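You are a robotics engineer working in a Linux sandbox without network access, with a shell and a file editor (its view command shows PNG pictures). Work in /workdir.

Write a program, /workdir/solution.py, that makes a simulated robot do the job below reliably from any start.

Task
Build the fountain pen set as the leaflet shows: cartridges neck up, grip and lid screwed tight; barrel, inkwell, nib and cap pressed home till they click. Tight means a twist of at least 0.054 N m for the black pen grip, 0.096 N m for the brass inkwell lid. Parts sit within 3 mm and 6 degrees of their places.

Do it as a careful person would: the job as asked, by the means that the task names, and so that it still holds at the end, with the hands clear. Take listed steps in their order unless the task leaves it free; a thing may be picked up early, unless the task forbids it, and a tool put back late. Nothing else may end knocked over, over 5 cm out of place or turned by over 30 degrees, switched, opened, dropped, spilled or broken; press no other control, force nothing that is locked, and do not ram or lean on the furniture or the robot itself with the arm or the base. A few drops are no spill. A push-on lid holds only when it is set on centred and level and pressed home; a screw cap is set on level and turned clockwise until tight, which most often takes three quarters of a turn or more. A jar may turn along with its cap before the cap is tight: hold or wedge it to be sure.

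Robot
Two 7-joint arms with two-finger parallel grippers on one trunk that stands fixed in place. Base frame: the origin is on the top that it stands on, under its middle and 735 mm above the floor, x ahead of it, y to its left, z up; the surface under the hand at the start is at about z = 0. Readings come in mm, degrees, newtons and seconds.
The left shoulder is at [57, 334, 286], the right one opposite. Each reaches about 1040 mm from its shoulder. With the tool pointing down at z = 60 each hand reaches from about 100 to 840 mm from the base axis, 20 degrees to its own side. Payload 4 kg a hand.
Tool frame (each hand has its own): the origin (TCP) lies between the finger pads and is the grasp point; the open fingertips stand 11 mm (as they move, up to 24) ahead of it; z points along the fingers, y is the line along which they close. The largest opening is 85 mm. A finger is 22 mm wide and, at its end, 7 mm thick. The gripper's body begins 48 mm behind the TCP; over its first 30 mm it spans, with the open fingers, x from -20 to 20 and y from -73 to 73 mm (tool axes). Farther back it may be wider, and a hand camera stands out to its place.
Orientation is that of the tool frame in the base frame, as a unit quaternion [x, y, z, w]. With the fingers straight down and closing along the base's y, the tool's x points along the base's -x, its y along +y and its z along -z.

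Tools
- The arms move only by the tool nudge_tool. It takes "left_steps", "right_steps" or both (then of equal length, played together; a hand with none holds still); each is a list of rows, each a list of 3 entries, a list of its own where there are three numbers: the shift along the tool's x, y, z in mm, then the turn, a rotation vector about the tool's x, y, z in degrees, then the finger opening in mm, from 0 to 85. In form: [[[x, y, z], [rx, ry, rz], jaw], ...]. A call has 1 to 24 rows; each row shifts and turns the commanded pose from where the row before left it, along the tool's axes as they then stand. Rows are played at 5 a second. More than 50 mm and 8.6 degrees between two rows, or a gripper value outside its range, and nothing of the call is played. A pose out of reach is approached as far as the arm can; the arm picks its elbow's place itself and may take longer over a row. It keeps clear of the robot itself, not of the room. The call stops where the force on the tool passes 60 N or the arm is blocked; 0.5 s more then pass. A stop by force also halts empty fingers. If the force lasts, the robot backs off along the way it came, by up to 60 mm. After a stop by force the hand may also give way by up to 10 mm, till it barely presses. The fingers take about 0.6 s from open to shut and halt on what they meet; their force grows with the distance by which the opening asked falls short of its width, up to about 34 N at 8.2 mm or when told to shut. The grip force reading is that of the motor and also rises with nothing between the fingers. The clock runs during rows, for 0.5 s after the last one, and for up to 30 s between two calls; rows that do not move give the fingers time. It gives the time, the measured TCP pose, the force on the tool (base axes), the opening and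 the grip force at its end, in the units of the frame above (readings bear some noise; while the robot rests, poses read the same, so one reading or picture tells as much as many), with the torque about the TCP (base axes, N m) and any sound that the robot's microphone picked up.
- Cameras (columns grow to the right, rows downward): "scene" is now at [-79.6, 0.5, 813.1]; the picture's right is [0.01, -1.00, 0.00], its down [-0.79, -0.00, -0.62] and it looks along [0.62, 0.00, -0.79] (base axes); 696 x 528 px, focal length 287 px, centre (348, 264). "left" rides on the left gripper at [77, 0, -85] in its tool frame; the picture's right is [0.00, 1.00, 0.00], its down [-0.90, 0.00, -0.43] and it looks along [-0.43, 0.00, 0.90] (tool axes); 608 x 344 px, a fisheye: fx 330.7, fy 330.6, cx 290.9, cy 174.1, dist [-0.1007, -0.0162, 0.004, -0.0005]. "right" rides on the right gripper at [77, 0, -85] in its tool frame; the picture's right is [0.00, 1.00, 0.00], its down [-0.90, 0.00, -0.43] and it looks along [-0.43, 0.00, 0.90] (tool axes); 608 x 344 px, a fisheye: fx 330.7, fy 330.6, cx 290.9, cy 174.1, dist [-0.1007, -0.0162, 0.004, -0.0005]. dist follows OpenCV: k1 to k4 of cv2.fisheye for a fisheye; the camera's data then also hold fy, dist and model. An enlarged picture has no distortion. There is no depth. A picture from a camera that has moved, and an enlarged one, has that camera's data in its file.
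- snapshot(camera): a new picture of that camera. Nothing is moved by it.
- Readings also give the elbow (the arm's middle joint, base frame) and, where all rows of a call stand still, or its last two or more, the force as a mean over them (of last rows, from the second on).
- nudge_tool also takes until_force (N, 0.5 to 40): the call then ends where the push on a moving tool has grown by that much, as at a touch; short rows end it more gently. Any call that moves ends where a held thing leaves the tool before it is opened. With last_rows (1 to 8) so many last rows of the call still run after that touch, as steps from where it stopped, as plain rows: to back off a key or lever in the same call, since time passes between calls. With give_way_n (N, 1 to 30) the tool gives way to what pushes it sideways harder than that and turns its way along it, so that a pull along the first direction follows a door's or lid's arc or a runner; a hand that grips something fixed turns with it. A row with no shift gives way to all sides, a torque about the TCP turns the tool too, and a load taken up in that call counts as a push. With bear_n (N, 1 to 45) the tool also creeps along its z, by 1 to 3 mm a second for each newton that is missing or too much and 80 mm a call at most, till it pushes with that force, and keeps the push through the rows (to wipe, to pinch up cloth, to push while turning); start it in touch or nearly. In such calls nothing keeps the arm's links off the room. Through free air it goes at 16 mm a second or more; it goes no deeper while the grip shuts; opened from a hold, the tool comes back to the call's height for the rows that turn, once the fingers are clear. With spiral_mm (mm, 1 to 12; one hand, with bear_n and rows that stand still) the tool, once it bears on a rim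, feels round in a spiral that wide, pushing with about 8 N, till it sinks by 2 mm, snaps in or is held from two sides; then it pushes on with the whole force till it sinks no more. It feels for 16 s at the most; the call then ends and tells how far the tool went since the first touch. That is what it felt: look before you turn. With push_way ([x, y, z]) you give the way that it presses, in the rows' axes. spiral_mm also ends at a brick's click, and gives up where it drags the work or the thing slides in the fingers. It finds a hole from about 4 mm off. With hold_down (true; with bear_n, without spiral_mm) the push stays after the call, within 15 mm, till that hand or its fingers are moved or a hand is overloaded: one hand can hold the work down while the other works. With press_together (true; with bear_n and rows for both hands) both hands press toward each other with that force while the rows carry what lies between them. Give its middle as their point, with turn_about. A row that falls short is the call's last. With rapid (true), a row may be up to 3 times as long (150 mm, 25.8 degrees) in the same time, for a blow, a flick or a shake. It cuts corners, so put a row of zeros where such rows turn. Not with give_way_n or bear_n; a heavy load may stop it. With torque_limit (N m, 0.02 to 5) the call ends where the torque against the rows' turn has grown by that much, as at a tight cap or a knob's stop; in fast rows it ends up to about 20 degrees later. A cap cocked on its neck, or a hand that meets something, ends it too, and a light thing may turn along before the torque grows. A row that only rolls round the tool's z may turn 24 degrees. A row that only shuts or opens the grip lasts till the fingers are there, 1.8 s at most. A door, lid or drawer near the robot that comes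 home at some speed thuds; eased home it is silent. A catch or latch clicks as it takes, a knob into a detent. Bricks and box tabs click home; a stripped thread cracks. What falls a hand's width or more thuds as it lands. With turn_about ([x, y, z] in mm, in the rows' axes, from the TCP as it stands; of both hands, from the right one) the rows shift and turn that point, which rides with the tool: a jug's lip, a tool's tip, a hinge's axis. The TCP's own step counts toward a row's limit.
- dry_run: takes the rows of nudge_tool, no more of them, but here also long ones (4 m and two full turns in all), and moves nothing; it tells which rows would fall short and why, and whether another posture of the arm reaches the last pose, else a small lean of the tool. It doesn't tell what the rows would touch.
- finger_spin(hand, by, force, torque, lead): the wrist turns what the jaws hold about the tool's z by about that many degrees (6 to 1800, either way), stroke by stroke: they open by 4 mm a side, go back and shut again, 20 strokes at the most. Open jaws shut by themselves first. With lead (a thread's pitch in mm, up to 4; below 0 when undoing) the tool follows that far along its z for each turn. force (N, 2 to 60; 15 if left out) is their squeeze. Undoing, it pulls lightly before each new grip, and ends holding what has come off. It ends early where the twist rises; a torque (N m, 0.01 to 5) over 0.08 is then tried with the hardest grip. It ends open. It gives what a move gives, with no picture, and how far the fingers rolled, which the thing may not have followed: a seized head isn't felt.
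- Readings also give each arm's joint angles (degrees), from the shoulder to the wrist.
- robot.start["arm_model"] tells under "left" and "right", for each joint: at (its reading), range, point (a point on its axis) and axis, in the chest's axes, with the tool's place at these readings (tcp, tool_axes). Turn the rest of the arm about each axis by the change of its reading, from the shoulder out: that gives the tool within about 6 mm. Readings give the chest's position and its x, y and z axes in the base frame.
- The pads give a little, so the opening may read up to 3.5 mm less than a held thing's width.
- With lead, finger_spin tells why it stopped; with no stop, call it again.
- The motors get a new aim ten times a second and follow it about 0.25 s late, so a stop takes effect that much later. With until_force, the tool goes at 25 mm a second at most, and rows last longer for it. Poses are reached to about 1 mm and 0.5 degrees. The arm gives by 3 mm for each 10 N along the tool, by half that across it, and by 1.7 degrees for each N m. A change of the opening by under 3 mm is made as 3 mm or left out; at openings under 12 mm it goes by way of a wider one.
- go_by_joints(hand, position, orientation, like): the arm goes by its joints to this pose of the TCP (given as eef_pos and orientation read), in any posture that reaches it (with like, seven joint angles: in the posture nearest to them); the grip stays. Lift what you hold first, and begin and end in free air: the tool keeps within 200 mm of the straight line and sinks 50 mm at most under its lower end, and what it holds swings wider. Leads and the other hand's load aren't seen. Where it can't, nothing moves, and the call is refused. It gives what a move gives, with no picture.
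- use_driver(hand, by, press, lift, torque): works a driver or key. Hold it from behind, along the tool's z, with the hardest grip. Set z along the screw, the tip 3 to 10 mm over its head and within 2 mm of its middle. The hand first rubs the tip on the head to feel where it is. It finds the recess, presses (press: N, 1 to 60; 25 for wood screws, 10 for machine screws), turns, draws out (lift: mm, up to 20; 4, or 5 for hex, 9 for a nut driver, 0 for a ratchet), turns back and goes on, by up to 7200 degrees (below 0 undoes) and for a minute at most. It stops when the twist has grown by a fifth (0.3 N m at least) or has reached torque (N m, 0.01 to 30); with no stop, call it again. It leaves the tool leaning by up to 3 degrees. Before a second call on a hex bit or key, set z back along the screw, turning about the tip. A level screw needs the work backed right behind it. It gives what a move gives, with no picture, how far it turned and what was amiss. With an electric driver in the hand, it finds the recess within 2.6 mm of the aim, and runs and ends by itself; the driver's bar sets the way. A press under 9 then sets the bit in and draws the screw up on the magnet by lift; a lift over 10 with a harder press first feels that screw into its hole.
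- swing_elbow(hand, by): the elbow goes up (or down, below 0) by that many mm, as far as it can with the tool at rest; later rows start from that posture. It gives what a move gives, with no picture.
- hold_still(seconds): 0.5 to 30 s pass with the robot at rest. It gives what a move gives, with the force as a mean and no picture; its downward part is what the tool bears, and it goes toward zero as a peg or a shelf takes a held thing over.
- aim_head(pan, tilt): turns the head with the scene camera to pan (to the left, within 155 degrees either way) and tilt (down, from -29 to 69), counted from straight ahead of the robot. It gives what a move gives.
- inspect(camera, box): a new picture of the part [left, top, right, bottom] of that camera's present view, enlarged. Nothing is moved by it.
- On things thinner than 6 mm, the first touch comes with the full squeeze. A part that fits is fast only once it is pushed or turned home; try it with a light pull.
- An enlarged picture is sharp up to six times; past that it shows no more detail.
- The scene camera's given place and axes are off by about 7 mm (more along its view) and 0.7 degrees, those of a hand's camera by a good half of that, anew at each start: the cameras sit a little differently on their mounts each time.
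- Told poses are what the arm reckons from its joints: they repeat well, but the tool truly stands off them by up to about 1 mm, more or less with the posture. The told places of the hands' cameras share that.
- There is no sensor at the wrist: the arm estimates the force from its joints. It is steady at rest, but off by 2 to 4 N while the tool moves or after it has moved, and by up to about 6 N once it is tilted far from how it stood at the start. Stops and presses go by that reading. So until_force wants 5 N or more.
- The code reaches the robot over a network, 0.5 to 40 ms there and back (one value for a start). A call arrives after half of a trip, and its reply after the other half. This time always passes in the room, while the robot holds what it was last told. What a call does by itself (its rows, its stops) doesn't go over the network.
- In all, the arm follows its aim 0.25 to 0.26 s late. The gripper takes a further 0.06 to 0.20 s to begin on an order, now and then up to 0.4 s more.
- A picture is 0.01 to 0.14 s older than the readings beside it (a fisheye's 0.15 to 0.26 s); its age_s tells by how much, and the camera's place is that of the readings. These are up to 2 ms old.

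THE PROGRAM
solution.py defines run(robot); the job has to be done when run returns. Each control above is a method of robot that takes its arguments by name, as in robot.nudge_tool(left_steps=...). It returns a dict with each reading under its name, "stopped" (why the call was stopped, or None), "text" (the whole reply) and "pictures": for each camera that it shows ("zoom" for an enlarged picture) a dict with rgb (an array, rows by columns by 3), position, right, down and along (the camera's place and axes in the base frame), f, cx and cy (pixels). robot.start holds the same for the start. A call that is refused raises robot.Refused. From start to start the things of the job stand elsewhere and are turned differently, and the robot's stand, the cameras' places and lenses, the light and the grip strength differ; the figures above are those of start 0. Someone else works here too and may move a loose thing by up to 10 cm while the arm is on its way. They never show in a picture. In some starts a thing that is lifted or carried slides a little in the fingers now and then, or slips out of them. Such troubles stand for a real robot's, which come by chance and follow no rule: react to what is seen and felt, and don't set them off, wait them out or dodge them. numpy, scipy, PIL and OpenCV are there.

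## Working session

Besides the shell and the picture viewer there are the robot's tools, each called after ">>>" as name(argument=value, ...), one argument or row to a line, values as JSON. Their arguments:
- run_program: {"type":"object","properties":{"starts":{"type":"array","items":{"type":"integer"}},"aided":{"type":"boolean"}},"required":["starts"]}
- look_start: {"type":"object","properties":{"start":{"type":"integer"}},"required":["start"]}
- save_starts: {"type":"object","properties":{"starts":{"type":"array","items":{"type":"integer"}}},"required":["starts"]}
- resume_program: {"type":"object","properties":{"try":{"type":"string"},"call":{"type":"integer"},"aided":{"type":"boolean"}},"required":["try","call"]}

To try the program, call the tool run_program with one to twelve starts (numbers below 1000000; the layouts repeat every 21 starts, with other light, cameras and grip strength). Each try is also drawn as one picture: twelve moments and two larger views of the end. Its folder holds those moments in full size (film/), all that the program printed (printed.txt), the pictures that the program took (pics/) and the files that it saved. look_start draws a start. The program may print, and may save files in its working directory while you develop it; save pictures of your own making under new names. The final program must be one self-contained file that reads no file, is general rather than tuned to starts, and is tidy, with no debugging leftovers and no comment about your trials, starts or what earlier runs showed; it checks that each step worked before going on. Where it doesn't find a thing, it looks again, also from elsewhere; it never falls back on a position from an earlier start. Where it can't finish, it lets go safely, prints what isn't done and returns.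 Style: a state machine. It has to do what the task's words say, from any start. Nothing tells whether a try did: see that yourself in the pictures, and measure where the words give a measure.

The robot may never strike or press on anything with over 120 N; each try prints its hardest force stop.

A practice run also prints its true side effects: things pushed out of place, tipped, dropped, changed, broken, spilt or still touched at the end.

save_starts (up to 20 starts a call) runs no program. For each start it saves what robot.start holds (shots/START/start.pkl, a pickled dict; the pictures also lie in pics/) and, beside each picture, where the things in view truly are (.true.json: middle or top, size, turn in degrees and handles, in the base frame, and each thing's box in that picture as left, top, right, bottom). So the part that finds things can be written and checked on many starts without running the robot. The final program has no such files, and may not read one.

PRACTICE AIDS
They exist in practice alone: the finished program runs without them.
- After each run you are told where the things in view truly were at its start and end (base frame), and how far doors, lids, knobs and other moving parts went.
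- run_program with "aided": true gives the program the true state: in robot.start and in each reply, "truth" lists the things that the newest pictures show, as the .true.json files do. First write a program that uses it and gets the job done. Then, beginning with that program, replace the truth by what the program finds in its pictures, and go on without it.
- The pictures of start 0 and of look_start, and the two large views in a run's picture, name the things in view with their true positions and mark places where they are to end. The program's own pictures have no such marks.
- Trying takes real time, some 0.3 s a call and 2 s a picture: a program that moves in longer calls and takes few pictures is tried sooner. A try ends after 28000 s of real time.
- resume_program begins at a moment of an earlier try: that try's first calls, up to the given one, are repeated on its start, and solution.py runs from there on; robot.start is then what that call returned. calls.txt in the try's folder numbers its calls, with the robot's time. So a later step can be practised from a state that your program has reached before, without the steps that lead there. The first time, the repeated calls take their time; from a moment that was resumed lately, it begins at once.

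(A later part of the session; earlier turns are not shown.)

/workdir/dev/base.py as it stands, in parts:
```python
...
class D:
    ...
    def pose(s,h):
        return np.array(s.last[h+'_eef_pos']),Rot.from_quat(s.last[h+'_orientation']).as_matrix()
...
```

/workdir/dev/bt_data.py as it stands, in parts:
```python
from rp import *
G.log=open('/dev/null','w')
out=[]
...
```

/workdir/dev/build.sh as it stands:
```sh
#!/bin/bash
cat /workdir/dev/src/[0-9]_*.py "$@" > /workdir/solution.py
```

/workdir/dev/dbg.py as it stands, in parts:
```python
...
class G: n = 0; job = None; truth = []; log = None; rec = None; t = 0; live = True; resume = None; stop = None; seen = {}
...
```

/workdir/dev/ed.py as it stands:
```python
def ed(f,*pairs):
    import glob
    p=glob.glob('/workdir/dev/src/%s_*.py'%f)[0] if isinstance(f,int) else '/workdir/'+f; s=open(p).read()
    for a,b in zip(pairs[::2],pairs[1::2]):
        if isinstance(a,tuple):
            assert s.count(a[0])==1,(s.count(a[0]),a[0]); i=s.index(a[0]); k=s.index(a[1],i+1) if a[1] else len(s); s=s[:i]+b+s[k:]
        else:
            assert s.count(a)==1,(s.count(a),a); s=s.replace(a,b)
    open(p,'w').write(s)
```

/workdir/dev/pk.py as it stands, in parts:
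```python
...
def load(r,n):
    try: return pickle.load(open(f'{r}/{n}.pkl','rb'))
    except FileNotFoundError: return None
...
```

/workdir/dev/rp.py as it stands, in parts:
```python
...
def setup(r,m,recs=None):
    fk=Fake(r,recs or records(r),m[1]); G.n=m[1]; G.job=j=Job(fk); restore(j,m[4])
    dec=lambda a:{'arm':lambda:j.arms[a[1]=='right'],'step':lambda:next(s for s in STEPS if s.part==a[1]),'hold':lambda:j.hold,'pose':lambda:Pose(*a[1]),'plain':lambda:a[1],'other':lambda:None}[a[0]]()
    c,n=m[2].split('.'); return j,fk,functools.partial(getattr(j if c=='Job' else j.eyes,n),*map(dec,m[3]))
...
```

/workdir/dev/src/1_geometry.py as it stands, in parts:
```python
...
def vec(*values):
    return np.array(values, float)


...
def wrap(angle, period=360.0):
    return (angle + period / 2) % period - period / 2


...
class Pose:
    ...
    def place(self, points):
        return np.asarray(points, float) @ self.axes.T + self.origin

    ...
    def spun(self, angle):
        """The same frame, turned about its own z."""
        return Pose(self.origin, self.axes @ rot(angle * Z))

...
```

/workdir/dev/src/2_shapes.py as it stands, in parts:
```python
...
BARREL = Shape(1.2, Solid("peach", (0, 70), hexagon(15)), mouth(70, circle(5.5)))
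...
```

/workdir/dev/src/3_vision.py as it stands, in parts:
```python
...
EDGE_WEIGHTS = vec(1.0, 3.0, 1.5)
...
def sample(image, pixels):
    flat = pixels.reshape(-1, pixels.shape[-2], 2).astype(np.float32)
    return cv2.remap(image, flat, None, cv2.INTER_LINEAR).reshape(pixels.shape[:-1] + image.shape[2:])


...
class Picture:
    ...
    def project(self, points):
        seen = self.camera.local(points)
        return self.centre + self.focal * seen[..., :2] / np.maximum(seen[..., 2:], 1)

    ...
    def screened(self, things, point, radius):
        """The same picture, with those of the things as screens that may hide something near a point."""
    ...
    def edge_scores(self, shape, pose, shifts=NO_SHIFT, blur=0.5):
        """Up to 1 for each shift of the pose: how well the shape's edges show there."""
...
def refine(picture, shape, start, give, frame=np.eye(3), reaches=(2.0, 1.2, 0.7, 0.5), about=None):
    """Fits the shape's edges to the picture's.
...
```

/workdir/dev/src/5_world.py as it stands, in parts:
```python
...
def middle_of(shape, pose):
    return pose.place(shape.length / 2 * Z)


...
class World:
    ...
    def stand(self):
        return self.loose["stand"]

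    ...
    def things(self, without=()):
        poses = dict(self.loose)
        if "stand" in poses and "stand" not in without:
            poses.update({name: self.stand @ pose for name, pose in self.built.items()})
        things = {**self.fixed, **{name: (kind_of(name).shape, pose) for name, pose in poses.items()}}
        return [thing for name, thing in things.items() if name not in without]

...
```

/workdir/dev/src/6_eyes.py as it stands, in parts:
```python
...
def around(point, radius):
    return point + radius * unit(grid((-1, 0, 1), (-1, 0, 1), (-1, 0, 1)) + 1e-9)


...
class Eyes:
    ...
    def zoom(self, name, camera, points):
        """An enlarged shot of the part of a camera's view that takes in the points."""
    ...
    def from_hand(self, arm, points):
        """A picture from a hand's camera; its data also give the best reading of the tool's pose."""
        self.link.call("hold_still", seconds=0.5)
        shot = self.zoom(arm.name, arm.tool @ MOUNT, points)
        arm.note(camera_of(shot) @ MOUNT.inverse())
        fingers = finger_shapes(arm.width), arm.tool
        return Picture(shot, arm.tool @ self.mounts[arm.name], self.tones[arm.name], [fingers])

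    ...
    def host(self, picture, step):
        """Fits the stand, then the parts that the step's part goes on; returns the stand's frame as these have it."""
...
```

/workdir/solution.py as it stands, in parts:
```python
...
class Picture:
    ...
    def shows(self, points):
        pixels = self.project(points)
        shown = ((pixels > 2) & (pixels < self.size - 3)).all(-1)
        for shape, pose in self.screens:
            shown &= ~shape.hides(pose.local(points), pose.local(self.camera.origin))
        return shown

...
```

```bash
cd /workdir/dev && export OMP_NUM_THREADS=1 && cat > bt_t.py <<'EOF'
from rp import *
G.log=open('/dev/null','w')
C=pickle.load(open('bt.pkl','rb')); res={}
for c in C:
    j,fk,f=setup(c['r'],c['m']); arm,step=f.args; s=j.eyes
    barrel = s.world.built["barrel"]
    middle = middle_of(BARREL, s.world.stand @ barrel)
    picture = s.from_hand(arm, np.vstack([around(middle + 25 * Z, 45), around(middle - 25 * Z, 50)]))
    b0 = s.host(picture, step) @ barrel
    picture = picture.screened(s.world.things(["barrel"]), middle, 80)
    give=vec(0.5, 0.5, 0.3, 0.5, 0.5, 8); T=lambda b: wrap(b.yaw - s.world.stand.yaw, 60)
    def put(k,b): res.setdefault(k,[]).append(T(b)-c['true'])
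    b1=refine(picture, BARREL, b0, give, reaches=(1.2, 0.7, 0.5, 0.4)); put('now',b1)
    fits=[refine(picture, BARREL, b0.spun(t), give, reaches=(0.7, 0.5, 0.4)) for t in (0,-4,4)]
    for bl in (0.2,0.3): put('multi%.1f'%bl,max(fits,key=lambda b:picture.edge_scores(BARREL,b,blur=bl)[0]))
    for bl in (0.2,0.3,0.45):
        b=max((b1.spun(t-T(b1)) for t in np.arange(-7,7.1,.5)),key=lambda b:picture.edge_scores(BARREL,b,blur=bl)[0]); put('scan%.2f'%bl,b)
        put('scanref%.2f'%bl,refine(picture, BARREL, b, give, reaches=(0.5, 0.4)))
    if c['tag'].startswith('049_start25'): print({k:round(v[-1],1) for k,v in res.items()})
for k,v in res.items(): v=np.array(v); print(k,'mean %.2f sd %.2f max %.1f'%(v.mean(),v.std(),np.abs(v).max()),np.sort(np.abs(v))[-4:])
EOF
python bt_t.py
```

```text
{'now': 6.0, 'multi0.2': 1.0, 'multi0.3': 1.0, 'scan0.20': 0.5, 'scanref0.20': -0.8, 'scan0.30': 0.5, 'scanref0.30': -0.8, 'scan0.45': 0.5, 'scanref0.45': -0.8}
now mean 0.38 sd 1.01 max 6.0 [1.4 1.4 1.7 6. ]
multi0.2 mean 0.03 sd 1.29 max 4.3 [3.1 3.8 3.8 4.3]
multi0.3 mean 0.05 sd 1.29 max 4.3 [3.1 3.8 3.8 4.3]
scan0.20 mean 0.08 sd 1.31 max 4.5 [2.5 3.5 4.  4.5]
scanref0.20 mean -0.00 sd 1.29 max 4.7 [2.6 3.6 4.1 4.7]
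scan0.30 mean 0.04 sd 1.95 max 5.0 [4.  4.5 5.  5. ]
scanref0.30 mean -0.03 sd 1.96 max 5.3 [4.1 4.6 4.7 5.3]
scan0.45 mean 0.12 sd 2.17 max 5.0 [4.  4.5 5.  5. ]
scanref0.45 mean 0.16 sd 2.17 max 6.0 [4.6 4.7 5.3 6. ]
```

```bash
cd /workdir/dev && export OMP_NUM_THREADS=1 && cat > bt_t.py <<'EOF'
from rp import *
G.log=open('/dev/null','w')
C=pickle.load(open('bt.pkl','rb')); res={}; peaks=[]
for c in C:
    j,fk,f=setup(c['r'],c['m']); arm,step=f.args; s=j.eyes
    barrel = s.world.built["barrel"]
    middle = middle_of(BARREL, s.world.stand @ barrel)
    picture = s.from_hand(arm, np.vstack([around(middle + 25 * Z, 45), around(middle - 25 * Z, 50)]))
    b0 = s.host(picture, step) @ barrel
    picture = picture.screened(s.world.things(["barrel"]), middle, 80)
    give=vec(0.5, 0.5, 0.3, 0.5, 0.5, 8); T=lambda b: wrap(b.yaw - s.world.stand.yaw, 60)
    def put(k,b): res.setdefault(k,[]).append(T(b)-c['true'])
    b1=refine(picture, BARREL, b0, give, reaches=(1.2, 0.7, 0.5, 0.4)); put('now',b1)
    def ridge(b):
        corner=min(BARREL.solids[0].foot,key=lambda p:np.linalg.norm(b.place(p)-picture.camera.origin))
        pts=corner+np.arange(32,66)[:,None]*Z
        turns=np.arange(-12,12.1,1.0)
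        tones=np.array([sample(picture.tones,picture.project(b.spun(t).place(pts))).mean(0) for t in turns])
        sl=np.linalg.norm((tones[4:]-tones[:-4])*EDGE_WEIGHTS,axis=1)
        return b.spun(turns[2:-2][sl.argmax()]), sl.max(), np.median(sl)
    b,pk,md=ridge(b1); put('ridge',b); put('ridge+ref',refine(picture, BARREL, b, give, reaches=(0.5, 0.4)))
    b,_,_=ridge(b0); put('ridge0',b); put('ridge0+ref',refine(picture, BARREL, b, give, reaches=(0.7,0.5, 0.4)))
    if max(abs(v[-1]) for v in res.values())>2.2: print(c['tag'],c['true'],'peak %.3f %.3f'%(pk,md),{k:round(v[-1],1) for k,v in res.items()})
for k,v in res.items(): v=np.array(v); print(k,'mean %.2f sd %.2f max %.1f'%(v.mean(),v.std(),np.abs(v).max()),np.sort(np.abs(v))[-4:])
EOF
python bt_t.py
```

```text
049_start25:177 -5.0 peak 0.054 0.011 {'now': 6.0, 'ridge': 1.0, 'ridge+ref': 1.1, 'ridge0': 1.5, 'ridge0+ref': 1.0}
now mean 0.38 sd 1.01 max 6.0 [1.4 1.4 1.7 6. ]
ridge mean 0.34 sd 0.55 max 1.7 [1.2 1.2 1.4 1.7]
ridge+ref mean 0.29 sd 0.58 max 1.8 [1.1 1.3 1.4 1.8]
ridge0 mean 0.39 sd 0.63 max 1.7 [1.5 1.5 1.6 1.7]
ridge0+ref mean 0.28 sd 0.59 max 1.5 [1.2 1.4 1.4 1.5]
```

```bash
cd /workdir/dev && export OMP_NUM_THREADS=1 && python - <<'EOF'
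from ed import ed
ed(6,'''def with_roll_seen(picture, name, pose):''','''def with_ridge_seen(picture, barrel):
    """The barrel's pose, turned to where its nearest ridge shows. That may be faint, so it is taken as a whole."""
    corner = min(BARREL.solids[0].foot, key=lambda point: np.linalg.norm(barrel.place(point) - picture.camera.origin))
    ridge = corner + np.arange(32, 66)[:, None] * Z
    poses = [barrel.spun(turn) for turn in range(-12, 13)]
    tones = np.array([sample(picture.tones, picture.project(pose.place(ridge))).mean(0) for pose in poses])
    slopes = np.linalg.norm((tones[4:] - tones[:-4]) * EDGE_WEIGHTS, axis=1)
    return poses[2 + slopes.argmax()] if slopes.max() > 0.03 else barrel


def with_roll_seen(picture, name, pose):''',
'''        return wrap(barrel.yaw - self.world.stand.yaw, 60)''',
'''        return np.clip(wrap(with_ridge_seen(picture, barrel).yaw - self.world.stand.yaw, 60), -PLAY, PLAY)''',
'''AT_REST = vec(''','''PLAY = 5.5     # how far the barrel can turn either way in its socket
AT_REST = vec(''')
EOF
python - <<'EOF'
from rp import *
G.log=open('/dev/null','w')
e=[]
for c in pickle.load(open('bt.pkl','rb')):
    j,fk,f=setup(c['r'],c['m']); e.append(f()-c['true'])
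e=np.array(e); print(len(e),'mean %.2f sd %.2f max %.1f'%(e.mean(),e.std(),np.abs(e).max()))
EOF
./build.sh; cd ..; awk 'length>120' solution.py; grep -nE "truth|dev only|INJECT|open\(|pickle" solution.py; tail -5 solution.py; python -c "
import importlib.util as u; s=u.spec_from_file_location('s','solution.py'); m=u.module_from_spec(s); import sys; sys.modules['s']=m; s.loader.exec_module(m); print('imports ok', callable(m.run))"; rm -rf __pycache__; md5sum solution.py; cp solution.py dev/final_v1.py
```

```text
49 mean 0.32 sd 0.56 max 1.7
        return bool(plan.arm.roll(min(angle, 36), 1.5, torque_limit=LID_TWIST)) and apart(before, plan.arm.tool)[1] < 14


def run(robot):
    Job(robot).run()
imports ok True
30755e298a34840bf768da7d031ec394  solution.py
```

>>> run_program(
  starts=[20,101,102,107,109,112,115,117,119,121],
)

```text
start 20: the program ran to its end; ended at 817 s after 450 calls; force stops 0; side effects: none; picture: runs/050_start20/film.png
truly, at the start (base frame, mm): green marble stand middle [286.0, 177.0, 33.0], turned 22.0 degrees; ink cartridge middle [281.0, -155.0, 46.0], turned -90.0 degrees; ink cartridge middle [281.0, -200.0, 46.0], turned -90.0 degrees; ink cartridge middle [281.0, -245.0, 46.0], turned -90.0 degrees; six-sided pen barrel middle [422.0, 72.0, 44.0], turned -90.0 degrees; black pen grip middle [454.0, 112.0, 16.0], turned -92.0 degrees; gold pen nib middle [422.0, 182.0, 30.0], turned -90.0 degrees; peach pen cap middle [303.0, 314.0, 17.0], turned -1.0 degrees; blue inkwell middle [397.0, -202.0, 29.0], turned -41.0 degrees; brass inkwell lid middle [292.0, 45.0, 16.0], turned -151.0 degrees; pen set leaflet middle [625.0, 22.0, 133.0], turned -87.0 degrees; cream craft board middle [352.0, 2.0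, 12.0], turned -90.0 degrees
truly, at the end (base frame, mm): green marble stand middle [285.0, 178.0, 33.0], turned 22.0 degrees; ink cartridge middle [285.0, 178.0, 77.0], turned -82.0 degrees; ink cartridge middle [333.0, 216.0, 68.0], turned -83.0 degrees; ink cartridge middle [346.0, 184.0, 68.0], turned -113.0 degrees; six-sided pen barrel middle [285.0, 178.0, 66.0], turned -97.0 degrees; black pen grip middle [285.0, 178.0, 112.0], turned -122.0 degrees; gold pen nib middle [285.0, 178.0, 136.0], turned 22.0 degrees; peach pen cap middle [286.0, 179.0, 133.0], turned 22.0 degrees; blue inkwell middle [231.0, 157.0, 42.0], turned 112.0 degrees; brass inkwell lid middle [231.0, 157.0, 61.0], turned -145.0 degrees; orange t-shirt middle [261.0, 587.0, 38.0], its own corners (two of the hem, then the upper outer ends) [[187.0, 587.0, 1.0], [260.0, 601.0, 1.0], [314.0, 494.0, 1.0], [211.0, 672.0, 1.0]], the middle of its top edge [340.0, 578.0, 7.0], 19% lying open
The barrel is in place.
The cartridge 1 is in place.
The grip is in place.
The nib is in place.
The cap is in place.
The inkwell is in place.
INSERT: the lid slipped out of the fingers
The lid is in place.
The cartridge 2 is in place.
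The cartridge 3 is in place.
The pen set is built.

start 101: the program ran to its end; ended at 743 s after 412 calls; force stops 0; side effects: none; picture: runs/050_start101/film.png
truly, at the start (base frame, mm): green marble stand middle [247.0, 150.0, 33.0], turned 156.0 degrees; ink cartridge middle [235.0, -207.0, 46.0], turned -90.0 degrees; ink cartridge middle [235.0, -252.0, 46.0], turned -90.0 degrees; ink cartridge middle [235.0, -297.0, 46.0], turned -90.0 degrees; six-sided pen barrel middle [375.0, 20.0, 44.0], turned -90.0 degrees; black pen grip middle [408.0, -192.0, 16.0], turned 149.0 degrees; gold pen nib middle [375.0, 130.0, 30.0], turned -90.0 degrees; peach pen cap middle [396.0, 240.0, 17.0], turned 24.0 degrees; blue inkwell middle [428.0, -76.0, 29.0], turned -168.0 degrees; brass inkwell lid middle [329.0, -367.0, 16.0], turned -117.0 degrees; pen set leaflet middle [576.0, -16.0, 133.0], turned -91.0 degrees; cream craft board middle [305.0, -50.0, 12.0], turned -90.0 degrees
truly, at the end (base frame, mm): green marble stand middle [248.0, 147.0, 33.0], turned 155.0 degrees; ink cartridge middle [248.0, 147.0, 77.0], turned -85.0 degrees; ink cartridge middle [189.0, 156.0, 68.0], turned -85.0 degrees; ink cartridge middle [203.0, 188.0, 68.0], turned -100.0 degrees; six-sided pen barrel middle [248.0, 147.0, 66.0], turned -85.0 degrees; black pen grip middle [248.0, 147.0, 112.0], turned -130.0 degrees; gold pen nib middle [248.0, 147.0, 136.0], turned 154.0 degrees; peach pen cap middle [247.0, 148.0, 133.0], turned 154.0 degrees; blue inkwell middle [301.0, 123.0, 42.0], turned -115.0 degrees; brass inkwell lid middle [301.0, 123.0, 61.0], turned -112.0 degrees; orange t-shirt middle [211.0, 537.0, 38.0], its own corners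 (two of the hem, then the upper outer ends) [[137.0, 537.0, 1.0], [210.0, 551.0, 1.0], [264.0, 444.0, 1.0], [161.0, 622.0, 1.0]], the middle of its top edge [290.0, 528.0, 7.0], 19% lying open
The barrel is in place.
The cartridge 1 is in place.
The grip is in place.
The nib is in place.
The cap is in place.
The inkwell is in place.
The lid is in place.
The cartridge 2 is in place.
The cartridge 3 is in place.
The pen set is built.

start 102: the program ran to its end; ended at 768 s after 437 calls; force stops 0; side effects: none; picture: runs/050_start102/film.png
truly, at the start (base frame, mm): green marble stand middle [241.0, 91.0, 33.0], turned 143.0 degrees; ink cartridge middle [235.0, -107.0, 46.0], turned -90.0 degrees; ink cartridge middle [235.0, -152.0, 46.0], turned -90.0 degrees; ink cartridge middle [235.0, -197.0, 46.0], turned -90.0 degrees; six-sided pen barrel middle [375.0, 120.0, 44.0], turned -90.0 degrees; black pen grip middle [409.0, 129.0, 16.0], turned -22.0 degrees; gold pen nib middle [375.0, 230.0, 30.0], turned -90.0 degrees; peach pen cap middle [415.0, 310.0, 17.0], turned -76.0 degrees; blue inkwell middle [421.0, -19.0, 29.0], turned 145.0 degrees; brass inkwell lid middle [299.0, -193.0, 16.0], turned -117.0 degrees; pen set leaflet middle [576.0, 25.0, 133.0], turned -91.0 degrees; cream craft board middle [305.0, 50.0, 12.0], turned -90.0 degrees
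truly, at the end (base frame, mm): green marble stand middle [241.0, 88.0, 33.0], turned 141.0 degrees; ink cartridge middle [241.0, 88.0, 78.0], turned -83.0 degrees; ink cartridge middle [184.0, 111.0, 68.0], turned -98.0 degrees; ink cartridge middle [206.0, 138.0, 68.0], turned -174.0 degrees; six-sided pen barrel middle [241.0, 89.0, 66.0], turned -97.0 degrees; black pen grip middle [241.0, 89.0, 112.0], turned -54.0 degrees; gold pen nib middle [241.0, 89.0, 136.0], turned 141.0 degrees; peach pen cap middle [240.0, 89.0, 133.0], turned 142.0 degrees; blue inkwell middle [286.0, 52.0, 42.0], turned 141.0 degrees; brass inkwell lid middle [286.0, 52.0, 61.0], turned -114.0 degrees; orange t-shirt middle [211.0, 637.0, 38.0], its own corners (two of the hem, then the upper outer ends) [[137.0, 637.0, 1.0], [210.0, 651.0, 1.0], [264.0, 544.0, 1.0], [161.0, 722.0, 1.0]], the middle of its top edge [290.0, 628.0, 7.0], 19% lying open
The barrel is in place.
The cartridge 1 is in place.
The grip is in place.
The nib is in place.
The cap is in place.
The inkwell is in place.
INSERT: the lid slipped out of the fingers
The lid is in place.
The cartridge 2 is in place.
The cartridge 3 is in place.
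The pen set is built.

start 107: the program ran to its end; ended at 856 s after 456 calls; force stops 0; side effects: none; picture: runs/050_start107/film.png
truly, at the start (base frame, mm): green marble stand middle [242.0, 232.0, 33.0], turned -96.0 degrees; ink cartridge middle [202.0, -188.0, 46.0], turned -90.0 degrees; ink cartridge middle [202.0, -233.0, 46.0], turned -90.0 degrees; ink cartridge middle [202.0, -278.0, 46.0], turned -90.0 degrees; six-sided pen barrel middle [341.0, 39.0, 44.0], turned -90.0 degrees; black pen grip middle [391.0, 5.0, 16.0], turned -149.0 degrees; gold pen nib middle [341.0, 149.0, 30.0], turned -90.0 degrees; peach pen cap middle [414.0, 194.0, 17.0], turned -34.0 degrees; blue inkwell middle [261.0, -142.0, 29.0], turned 71.0 degrees; brass inkwell lid middle [346.0, -349.0, 16.0], turned 83.0 degrees; pen set leaflet middle [571.0, 6.0, 133.0], turned -90.0 degrees; cream craft board middle [271.0, -31.0, 12.0], turned -90.0 degrees; orange t-shirt middle [211.0, 587.0, 38.0], its own corners (two of the hem, then the upper outer ends) [[137.0, 587.0, 1.0], [210.0, 601.0, 1.0], [264.0, 494.0, 1.0], [161.0, 672.0, 1.0]], the middle of its top edge [290.0, 578.0, 7.0], 19% lying open
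truly, at the end (base frame, mm): green marble stand middle [242.0, 233.0, 33.0], turned -96.0 degrees; ink cartridge middle [242.0, 233.0, 78.0], turned -79.0 degrees; ink cartridge middle [252.0, 174.0, 68.0], turned -126.0 degrees; ink cartridge middle [218.0, 178.0, 68.0], turned -142.0 degrees; six-sided pen barrel middle [242.0, 233.0, 66.0], turned -35.0 degrees; black pen grip middle [242.0, 233.0, 112.0], turned -112.0 degrees; gold pen nib middle [242.0, 233.0, 136.0], turned -97.0 degrees; peach pen cap middle [241.0, 232.0, 133.0], turned -94.0 degrees; blue inkwell middle [248.0, 291.0, 42.0], turned 84.0 degrees; brass inkwell lid middle [248.0, 291.0, 61.0], turned 161.0 degrees; orange t-shirt middle [211.0, 587.0, 38.0], its own corners (two of the hem, then the upper outer ends) [[137.0, 587.0, 1.0], [210.0, 601.0, 1.0], [264.0, 494.0, 1.0], [161.0, 672.0, 1.0]], the middle of its top edge [290.0, 578.0, 7.0], 19% lying open
The barrel is in place.
The cartridge 1 is in place.
The grip is in place.
The nib is in place.
The cap is in place.
The inkwell is in place.
The lid is in place.
The cartridge 2 is in place.
The cartridge 3 is in place.
The pen set is built.

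start 109: the program ran to its end; ended at 756 s after 424 calls; force stops 0; side effects: none; picture: runs/050_start109/film.png
truly, at the start (base frame, mm): green marble stand middle [239.0, 84.0, 33.0], turned 6.0 degrees; ink cartridge middle [235.0, -107.0, 46.0], turned -90.0 degrees; ink cartridge middle [235.0, -152.0, 46.0], turned -90.0 degrees; ink cartridge middle [235.0, -197.0, 46.0], turned -90.0 degrees; six-sided pen barrel middle [375.0, 120.0, 44.0], turned -90.0 degrees; black pen grip middle [445.0, -19.0, 16.0], turned 175.0 degrees; gold pen nib middle [375.0, 230.0, 30.0], turned -90.0 degrees; peach pen cap middle [240.0, 176.0, 17.0], turned -135.0 degrees; blue inkwell middle [287.0, 203.0, 29.0], turned -179.0 degrees; brass inkwell lid middle [406.0, -250.0, 16.0], turned 57.0 degrees; pen set leaflet middle [572.0, 33.0, 133.0], turned -90.0 degrees; cream craft board middle [305.0, 50.0, 12.0], turned -90.0 degrees; orange t-shirt middle [211.0, 637.0, 38.0], its own corners (two of the hem, then the upper outer ends) [[138.0, 637.0, 1.0], [210.0, 651.0, 1.0], [264.0, 544.0, 1.0], [162.0, 722.0, 1.0]], the middle of its top edge [290.0, 628.0, 7.0], 19% lying open
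truly, at the end (base frame, mm): green marble stand middle [240.0, 84.0, 33.0], turned 6.0 degrees; ink cartridge middle [240.0, 84.0, 77.0], turned -84.0 degrees; ink cartridge middle [296.0, 107.0, 68.0], turned -84.0 degrees; ink cartridge middle [300.0, 73.0, 68.0], turned -144.0 degrees; six-sided pen barrel middle [240.0, 83.0, 66.0], turned -174.0 degrees; black pen grip middle [240.0, 83.0, 112.0], turned 155.0 degrees; gold pen nib middle [240.0, 83.0, 136.0], turned 6.0 degrees; peach pen cap middle [241.0, 84.0, 133.0], turned 7.0 degrees; blue inkwell middle [183.0, 77.0, 42.0], turned 6.0 degrees; brass inkwell lid middle [183.0, 77.0, 61.0], turned 109.0 degrees; orange t-shirt middle [211.0, 637.0, 38.0], its own corners (two of the hem, then the upper outer ends) [[138.0, 637.0, 1.0], [210.0, 651.0, 1.0], [264.0, 544.0, 1.0], [162.0, 722.0, 1.0]], the middle of its top edge [290.0, 628.0, 7.0], 19% lying open
The barrel is in place.
The cartridge 1 is in place.
The grip is in place.
The nib is in place.
The cap is in place.
The inkwell is in place.
The lid is in place.
The cartridge 2 is in place.
The cartridge 3 is in place.
The pen set is built.

start 112: the program ran to its end; ended at 741 s after 393 calls; force stops 0; side effects: none; picture: runs/050_start112/film.png
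truly, at the start (base frame, mm): green marble stand middle [245.0, 120.0, 33.0], turned -89.0 degrees; ink cartridge middle [233.0, -145.0, 46.0], turned -89.0 degrees; ink cartridge middle [234.0, -190.0, 46.0], turned -89.0 degrees; ink cartridge middle [234.0, -235.0, 46.0], turned -89.0 degrees; six-sided pen barrel middle [370.0, 83.0, 44.0], turned -89.0 degrees; black pen grip middle [362.0, 47.0, 16.0], turned 24.0 degrees; gold pen nib middle [369.0, 193.0, 30.0], turned -89.0 degrees; peach pen cap middle [296.0, 316.0, 17.0], turned 10.0 degrees; blue inkwell middle [430.0, -51.0, 29.0], turned 21.0 degrees; brass inkwell lid middle [272.0, -255.0, 16.0], turned 159.0 degrees; pen set leaflet middle [576.0, -14.0, 133.0], turned -90.0 degrees; cream craft board middle [301.0, 12.0, 12.0], turned -89.0 degrees
truly, at the end (base frame, mm): green marble stand middle [246.0, 120.0, 33.0], turned -89.0 degrees; ink cartridge middle [246.0, 120.0, 77.0], turned -91.0 degrees; ink cartridge middle [264.0, 62.0, 68.0], turned -149.0 degrees; ink cartridge middle [229.0, 62.0, 68.0], turned -150.0 degrees; six-sided pen barrel middle [246.0, 120.0, 66.0], turned -90.0 degrees; black pen grip middle [246.0, 120.0, 112.0], turned -131.0 degrees; gold pen nib middle [246.0, 120.0, 136.0], turned -90.0 degrees; peach pen cap middle [246.0, 119.0, 133.0], turned -89.0 degrees; blue inkwell middle [245.0, 178.0, 42.0], turned -1.0 degrees; brass inkwell lid middle [245.0, 178.0, 61.0], turned 130.0 degrees; orange t-shirt middle [211.0, 587.0, 38.0], its own corners (two of the hem, then the upper outer ends) [[137.0, 587.0, 1.0], [210.0, 601.0, 1.0], [264.0, 494.0, 1.0], [161.0, 672.0, 1.0]], the middle of its top edge [290.0, 578.0, 7.0], 19% lying open
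The barrel is in place.
The cartridge 1 is in place.
The grip is in place.
The nib is in place.
The cap is in place.
The inkwell is in place.
The lid is in place.
The cartridge 2 is in place.
The cartridge 3 is in place.
The pen set is built.

start 115: the program ran to its end; ended at 707 s after 388 calls; force stops 0; side effects: none; picture: runs/050_start115/film.png
truly, at the start (base frame, mm): green marble stand middle [323.0, 279.0, 33.0], turned 167.0 degrees; ink cartridge middle [235.0, -207.0, 46.0], turned -90.0 degrees; ink cartridge middle [235.0, -252.0, 46.0], turned -90.0 degrees; ink cartridge middle [235.0, -297.0, 46.0], turned -90.0 degrees; six-sided pen barrel middle [375.0, 20.0, 44.0], turned -90.0 degrees; black pen grip middle [443.0, -122.0, 16.0], turned -78.0 degrees; gold pen nib middle [375.0, 130.0, 30.0], turned -90.0 degrees; peach pen cap middle [360.0, 173.0, 17.0], turned -52.0 degrees; blue inkwell middle [395.0, -234.0, 29.0], turned 98.0 degrees; brass inkwell lid middle [236.0, -354.0, 16.0], turned 165.0 degrees; pen set leaflet middle [575.0, -45.0, 133.0], turned -88.0 degrees; cream craft board middle [305.0, -50.0, 12.0], turned -90.0 degrees
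truly, at the end (base frame, mm): green marble stand middle [324.0, 278.0, 33.0], turned 167.0 degrees; ink cartridge middle [324.0, 278.0, 77.0], turned -90.0 degrees; ink cartridge middle [264.0, 274.0, 68.0], turned -103.0 degrees; ink cartridge middle [272.0, 307.0, 68.0], turned -88.0 degrees; six-sided pen barrel middle [324.0, 278.0, 66.0], turned -75.0 degrees; black pen grip middle [324.0, 278.0, 112.0], turned -100.0 degrees; gold pen nib middle [324.0, 278.0, 136.0], turned 167.0 degrees; peach pen cap middle [323.0, 278.0, 133.0], turned 167.0 degrees; blue inkwell middle [381.0, 266.0, 42.0], turned 77.0 degrees; brass inkwell lid middle [381.0, 266.0, 61.0], turned -13.0 degrees; orange t-shirt middle [211.0, 537.0, 38.0], its own corners (two of the hem, then the upper outer ends) [[138.0, 537.0, 1.0], [210.0, 551.0, 1.0], [264.0, 444.0, 1.0], [162.0, 622.0, 1.0]], the middle of its top edge [290.0, 528.0, 7.0], 19% lying open
The barrel is in place.
The cartridge 1 is in place.
The grip is in place.
The nib is in place.
The cap is in place.
The inkwell is in place.
The lid is in place.
The cartridge 2 is in place.
The cartridge 3 is in place.
The pen set is built.

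start 117: the program ran to its end; ended at 738 s after 404 calls; force stops 0; side effects: none; picture: runs/050_start117/film.png
truly, at the start (base frame, mm): green marble stand middle [243.0, 209.0, 33.0], turned -96.0 degrees; ink cartridge middle [227.0, -197.0, 46.0], turned -90.0 degrees; ink cartridge middle [226.0, -242.0, 46.0], turned -90.0 degrees; ink cartridge middle [226.0, -287.0, 46.0], turned -90.0 degrees; six-sided pen barrel middle [368.0, 29.0, 44.0], turned -90.0 degrees; black pen grip middle [436.0, -195.0, 16.0], turned -37.0 degrees; gold pen nib middle [369.0, 139.0, 30.0], turned -90.0 degrees; peach pen cap middle [333.0, 202.0, 17.0], turned 109.0 degrees; blue inkwell middle [303.0, -172.0, 29.0], turned -65.0 degrees; brass inkwell lid middle [237.0, -350.0, 16.0], turned 117.0 degrees; pen set leaflet middle [566.0, -47.0, 133.0], turned -90.0 degrees; cream craft board middle [298.0, -41.0, 12.0], turned -90.0 degrees
truly, at the end (base frame, mm): green marble stand middle [244.0, 210.0, 33.0], turned -97.0 degrees; ink cartridge middle [244.0, 210.0, 77.0], turned -99.0 degrees; ink cartridge middle [255.0, 150.0, 68.0], turned -127.0 degrees; ink cartridge middle [220.0, 154.0, 68.0], turned -67.0 degrees; six-sided pen barrel middle [244.0, 210.0, 66.0], turned -38.0 degrees; black pen grip middle [244.0, 210.0, 112.0], turned 155.0 degrees; peach pen cap middle [244.0, 209.0, 133.0], turned -97.0 degrees; blue inkwell middle [251.0, 267.0, 42.0], turned -6.0 degrees; brass inkwell lid middle [251.0, 267.0, 61.0], turned -110.0 degrees; orange t-shirt middle [211.0, 537.0, 38.0], its own corners (two of the hem, then the upper outer ends) [[138.0, 537.0, 1.0], [210.0, 551.0, 1.0], [264.0, 444.0, 1.0], [162.0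, 622.0, 1.0]], the middle of its top edge [290.0, 528.0, 7.0], 19% lying open
The barrel is in place.
The cartridge 1 is in place.
The grip is in place.
The nib is in place.
The cap is in place.
The inkwell is in place.
PICK: the fingers closed to 0 mm instead of 32
The lid is in place.
The cartridge 2 is in place.
The cartridge 3 is in place.
The pen set is built.

start 119: the program ran to its end; ended at 782 s after 418 calls; force stops 0; side effects: none; picture: runs/050_start119/film.png
truly, at the start (base frame, mm): green marble stand middle [421.0, 252.0, 33.0], turned 124.0 degrees; ink cartridge middle [282.0, -233.0, 46.0], turned -90.0 degrees; ink cartridge middle [282.0, -278.0, 46.0], turned -90.0 degrees; ink cartridge middle [282.0, -323.0, 46.0], turned -90.0 degrees; six-sided pen barrel middle [422.0, -6.0, 44.0], turned -90.0 degrees; black pen grip middle [343.0, 105.0, 16.0], turned -20.0 degrees; gold pen nib middle [422.0, 104.0, 30.0], turned -90.0 degrees; peach pen cap middle [296.0, 227.0, 17.0], turned 3.0 degrees; blue inkwell middle [338.0, -178.0, 29.0], turned -11.0 degrees; brass inkwell lid middle [298.0, -366.0, 16.0], turned -1.0 degrees; pen set leaflet middle [628.0, -89.0, 133.0], turned -90.0 degrees; cream craft board middle [352.0, -76.0, 12.0], turned -90.0 degrees; orange t-shirt middle [261.0, 537.0, 38.0], its own corners (two of the hem, then the upper outer ends) [[187.0, 537.0, 1.0], [260.0, 551.0, 1.0], [314.0, 444.0, 1.0], [211.0, 622.0, 1.0]], the middle of its top edge [340.0, 528.0, 7.0], 19% lying open
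truly, at the end (base frame, mm): green marble stand middle [423.0, 253.0, 33.0], turned 124.0 degrees; ink cartridge middle [423.0, 253.0, 78.0], turned -86.0 degrees; ink cartridge middle [376.0, 291.0, 68.0], turned -86.0 degrees; ink cartridge middle [405.0, 311.0, 68.0], turned -101.0 degrees; six-sided pen barrel middle [423.0, 253.0, 66.0], turned -116.0 degrees; black pen grip middle [423.0, 253.0, 112.0], turned -98.0 degrees; gold pen nib middle [423.0, 253.0, 136.0], turned 122.0 degrees; peach pen cap middle [422.0, 254.0, 133.0], turned 124.0 degrees; blue inkwell middle [455.0, 205.0, 42.0], turned -57.0 degrees; brass inkwell lid middle [455.0, 205.0, 61.0], turned 32.0 degrees; orange t-shirt middle [261.0, 537.0, 38.0], its own corners (two of the hem, then the upper outer ends) [[187.0, 537.0, 1.0], [260.0, 551.0, 1.0], [314.0, 444.0, 1.0], [211.0, 622.0, 1.0]], the middle of its top edge [340.0, 528.0, 7.0], 19% lying open
The barrel is in place.
The cartridge 1 is in place.
The grip is in place.
The nib is in place.
HAND_OVER: the cap slipped out of the fingers
The cap is in place.
The inkwell is in place.
The lid is in place.
The cartridge 2 is in place.
The cartridge 3 is in place.
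The pen set is built.

start 121: the program ran to its end; ended at 743 s after 398 calls; force stops 0; side effects: none; picture: runs/050_start121/film.png
truly, at the start (base frame, mm): green marble stand middle [249.0, 107.0, 33.0], turned 104.0 degrees; ink cartridge middle [230.0, -108.0, 46.0], turned -90.0 degrees; ink cartridge middle [230.0, -153.0, 46.0], turned -90.0 degrees; ink cartridge middle [230.0, -198.0, 46.0], turned -90.0 degrees; six-sided pen barrel middle [371.0, 119.0, 44.0], turned -90.0 degrees; black pen grip middle [438.0, 120.0, 16.0], turned 17.0 degrees; gold pen nib middle [371.0, 229.0, 30.0], turned -90.0 degrees; peach pen cap middle [285.0, 287.0, 17.0], turned 123.0 degrees; blue inkwell middle [387.0, 54.0, 29.0], turned -94.0 degrees; brass inkwell lid middle [385.0, -256.0, 16.0], turned 134.0 degrees; pen set leaflet middle [572.0, 22.0, 133.0], turned -90.0 degrees; cream craft board middle [301.0, 49.0, 12.0], turned -90.0 degrees
truly, at the end (base frame, mm): green marble stand middle [250.0, 107.0, 33.0], turned 104.0 degrees; ink cartridge middle [250.0, 107.0, 78.0], turned -90.0 degrees; ink cartridge middle [220.0, 160.0, 68.0], turned -16.0 degrees; ink cartridge middle [253.0, 167.0, 68.0], turned 149.0 degrees; six-sided pen barrel middle [250.0, 107.0, 66.0], turned -136.0 degrees; black pen grip middle [250.0, 107.0, 112.0], turned -130.0 degrees; peach pen cap middle [250.0, 108.0, 133.0], turned 104.0 degrees; blue inkwell middle [264.0, 51.0, 42.0], turned -167.0 degrees; brass inkwell lid middle [264.0, 51.0, 61.0], turned 152.0 degrees; orange t-shirt middle [211.0, 637.0, 38.0], its own corners (two of the hem, then the upper outer ends) [[138.0, 637.0, 1.0], [210.0, 651.0, 1.0], [264.0, 544.0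, 1.0], [162.0, 722.0, 1.0]], the middle of its top edge [290.0, 628.0, 7.0], 19% lying open
The barrel is in place.
The cartridge 1 is in place.
The grip is in place.
The nib is in place.
The cap is in place.
The inkwell is in place.
The lid is in place.
The cartridge 2 is in place.
The cartridge 3 is in place.
The pen set is built.
```

```bash
cd /workdir; ls runs/050_start117 runs/050_start117/film; ls runs/050_start117/pics | wc -l; ls runs/050_start117/pics | tail -4; head -5 runs/050_start117/calls.txt | cut -c1-400; grep -n "finger_spin\|torque_limit" runs/050_start117/calls.txt | cut -c1-330; grep -ci "snap\b\|heard" runs/050_start117/calls.txt; md5sum solution.py
```

```text
runs/050_start117:
calls.txt
film
film.png
pics
printed.txt
solution.py

runs/050_start117/film:
00_0s.png
01_27s.png
02_68s.png
03_99s.png
04_124s.png
05_157s.png
06_226s.png
07_291s.png
08_370s.png
09_457s.png
10_628s.png
11_738s.png
146
439_zoom.json
439_zoom.png
450_zoom.json
450_zoom.png
1 4.9 s go_by_joints
2 9.4 s go_by_joints
3 10.5 s aim_head
4 11.5 s hold_still
5 11.6 s snapshot
146:146 279.7 s finger_spin
147:147 291.1 s finger_spin
148:148 302.5 s finger_spin
0
30755e298a34840bf768da7d031ec394  solution.py
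```

View /workdir/runs/050_start20/film.png

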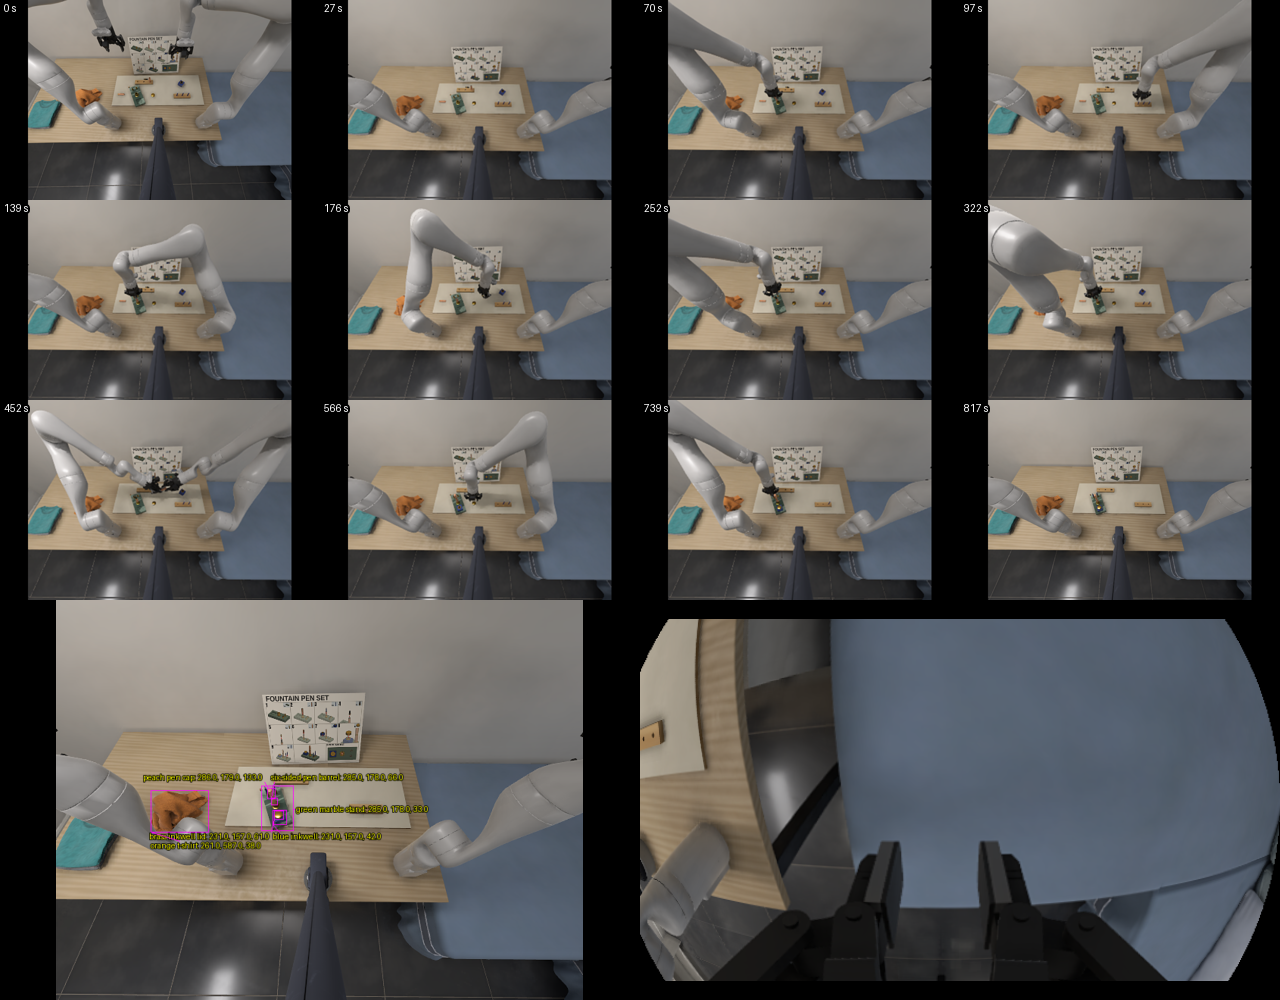

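```bash
cd /workdir/dev && export OMP_NUM_THREADS=1 && python - <<'EOF'
import numpy as np, cv2, glob
# end truth as told after run 050: stand(x,y,yaw), c1, cA, cB, barrel(+yaw), grip, nib, cap(+yaw), inkwell(+yaw), lid
E={20:[(285,178,22),(285,178,77),(333,216,68),(346,184,68),(285,178,66,-97),(285,178,112),(285,178,136,22),(286,179,133,22),(231,157,42,112),(231,157,61)],
101:[(248,147,155),(248,147,77),(189,156,68),(203,188,68),(248,147,66,-85),(248,147,112),(248,147,136,154),(247,148,133,154),(301,123,42,-115),(301,123,61)],
102:[(241,88,141),(241,88,78),(184,111,68),(206,138,68),(241,89,66,-97),(241,89,112),(241,89,136,141),(240,89,133,142),(286,52,42,141),(286,52,61)],
107:[(242,233,-96),(242,233,78),(252,174,68),(218,178,68),(242,233,66,-35),(242,233,112),(242,233,136,-97),(241,232,133,-94),(248,291,42,84),(248,291,61)],
109:[(240,84,6),(240,84,77),(296,107,68),(300,73,68),(240,83,66,-174),(240,83,112),(240,83,136,6),(241,84,133,7),(183,77,42,6),(183,77,61)],
112:[(246,120,-89),(246,120,77),(264,62,68),(229,62,68),(246,120,66,-90),(246,120,112),(246,120,136,-90),(246,119,133,-89),(245,178,42,-1),(245,178,61)],
115:[(324,278,167),(324,278,77),(264,274,68),(272,307,68),(324,278,66,-75),(324,278,112),(324,278,136,167),(323,278,133,167),(381,266,42,77),(381,266,61)],
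117:[(244,210,-97),(244,210,77),(255,150,68),(220,154,68),(244,210,66,-38),(244,210,112),None,(244,209,133,-97),(251,267,42,-6),(251,267,61)],
119:[(423,253,124),(423,253,78),(376,291,68),(405,311,68),(423,253,66,-116),(423,253,112),(423,253,136,122),(422,254,133,124),(455,205,42,-57),(455,205,61)],
121:[(250,107,104),(250,107,78),(220,160,68),(253,167,68),(250,107,66,-136),(250,107,112),None,(250,108,133,104),(264,51,42,-167),(264,51,61)]}
W=[(0,0,77.5),(58,17.8,67.5),(58,-17.8,67.5),(0,0,66),(0,0,111.5),(0,0,136),(0,0,133),(-58,0,42),(-58,0,60.5)]; S=[0,0,0,60,0,360,360,90,0]
for k,v in E.items():
    x,y,a=v[0]; c,s=np.cos(np.radians(a)),np.sin(np.radians(a)); d=[];t=[]
    for p,w,sym in zip(v[1:],W,S):
        if p is None: continue
        q=np.array([(p[0]-x)*c+(p[1]-y)*s,-(p[0]-x)*s+(p[1]-y)*c,p[2]]); d.append(np.linalg.norm(q-w))
        if sym: t.append(abs((p[3]-a+sym/2)%sym-sym/2))
    print(k,'max off %.1f mm, %d deg'%(max(d),max(t)))
ims=[]
for k in E:
    fs=sorted(glob.glob('/workdir/runs/050_start%d/pics/*zoom.png'%k),key=lambda f:int(f.split('/')[-1].split('_')[0]))
    im=cv2.resize(cv2.imread(fs[-1]),(380,380),interpolation=cv2.INTER_AREA); cv2.putText(im,str(k),(4,20),0,.7,(0,255,255),2); ims.append(im)
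cv2.imwrite('/tmp/a.png',np.vstack([np.hstack(ims[:5]),np.hstack(ims[5:])]))
for k in (117,121):
    fs=sorted(glob.glob('/workdir/runs/050_start%d/pics/*zoom.png'%k),key=lambda f:int(f.split('/')[-1].split('_')[0]))
    ims=[]
    for f in fs[24:60]:
        im=cv2.resize(cv2.imread(f),(200,200),interpolation=cv2.INTER_AREA); cv2.putText(im,f.split('/')[-1][:3],(4,16),0,.55,(0,255,255),2); ims.append(im)
    ims+=[ims[0]*0]*(-len(ims)%9); cv2.imwrite('/tmp/b%d.png'%k,np.vstack([np.hstack(ims[i:i+9]) for i in range(0,len(ims),9)]))
EOF
```

```text
20 max off 1.4 mm, 1 deg
101 max off 1.4 mm, 1 deg
102 max off 1.4 mm, 2 deg
107 max off 1.8 mm, 2 deg
109 max off 1.3 mm, 1 deg
112 max off 1.0 mm, 2 deg
115 max off 1.6 mm, 2 deg
117 max off 1.1 mm, 1 deg
119 max off 1.4 mm, 2 deg
121 max off 1.7 mm, 1 deg
```

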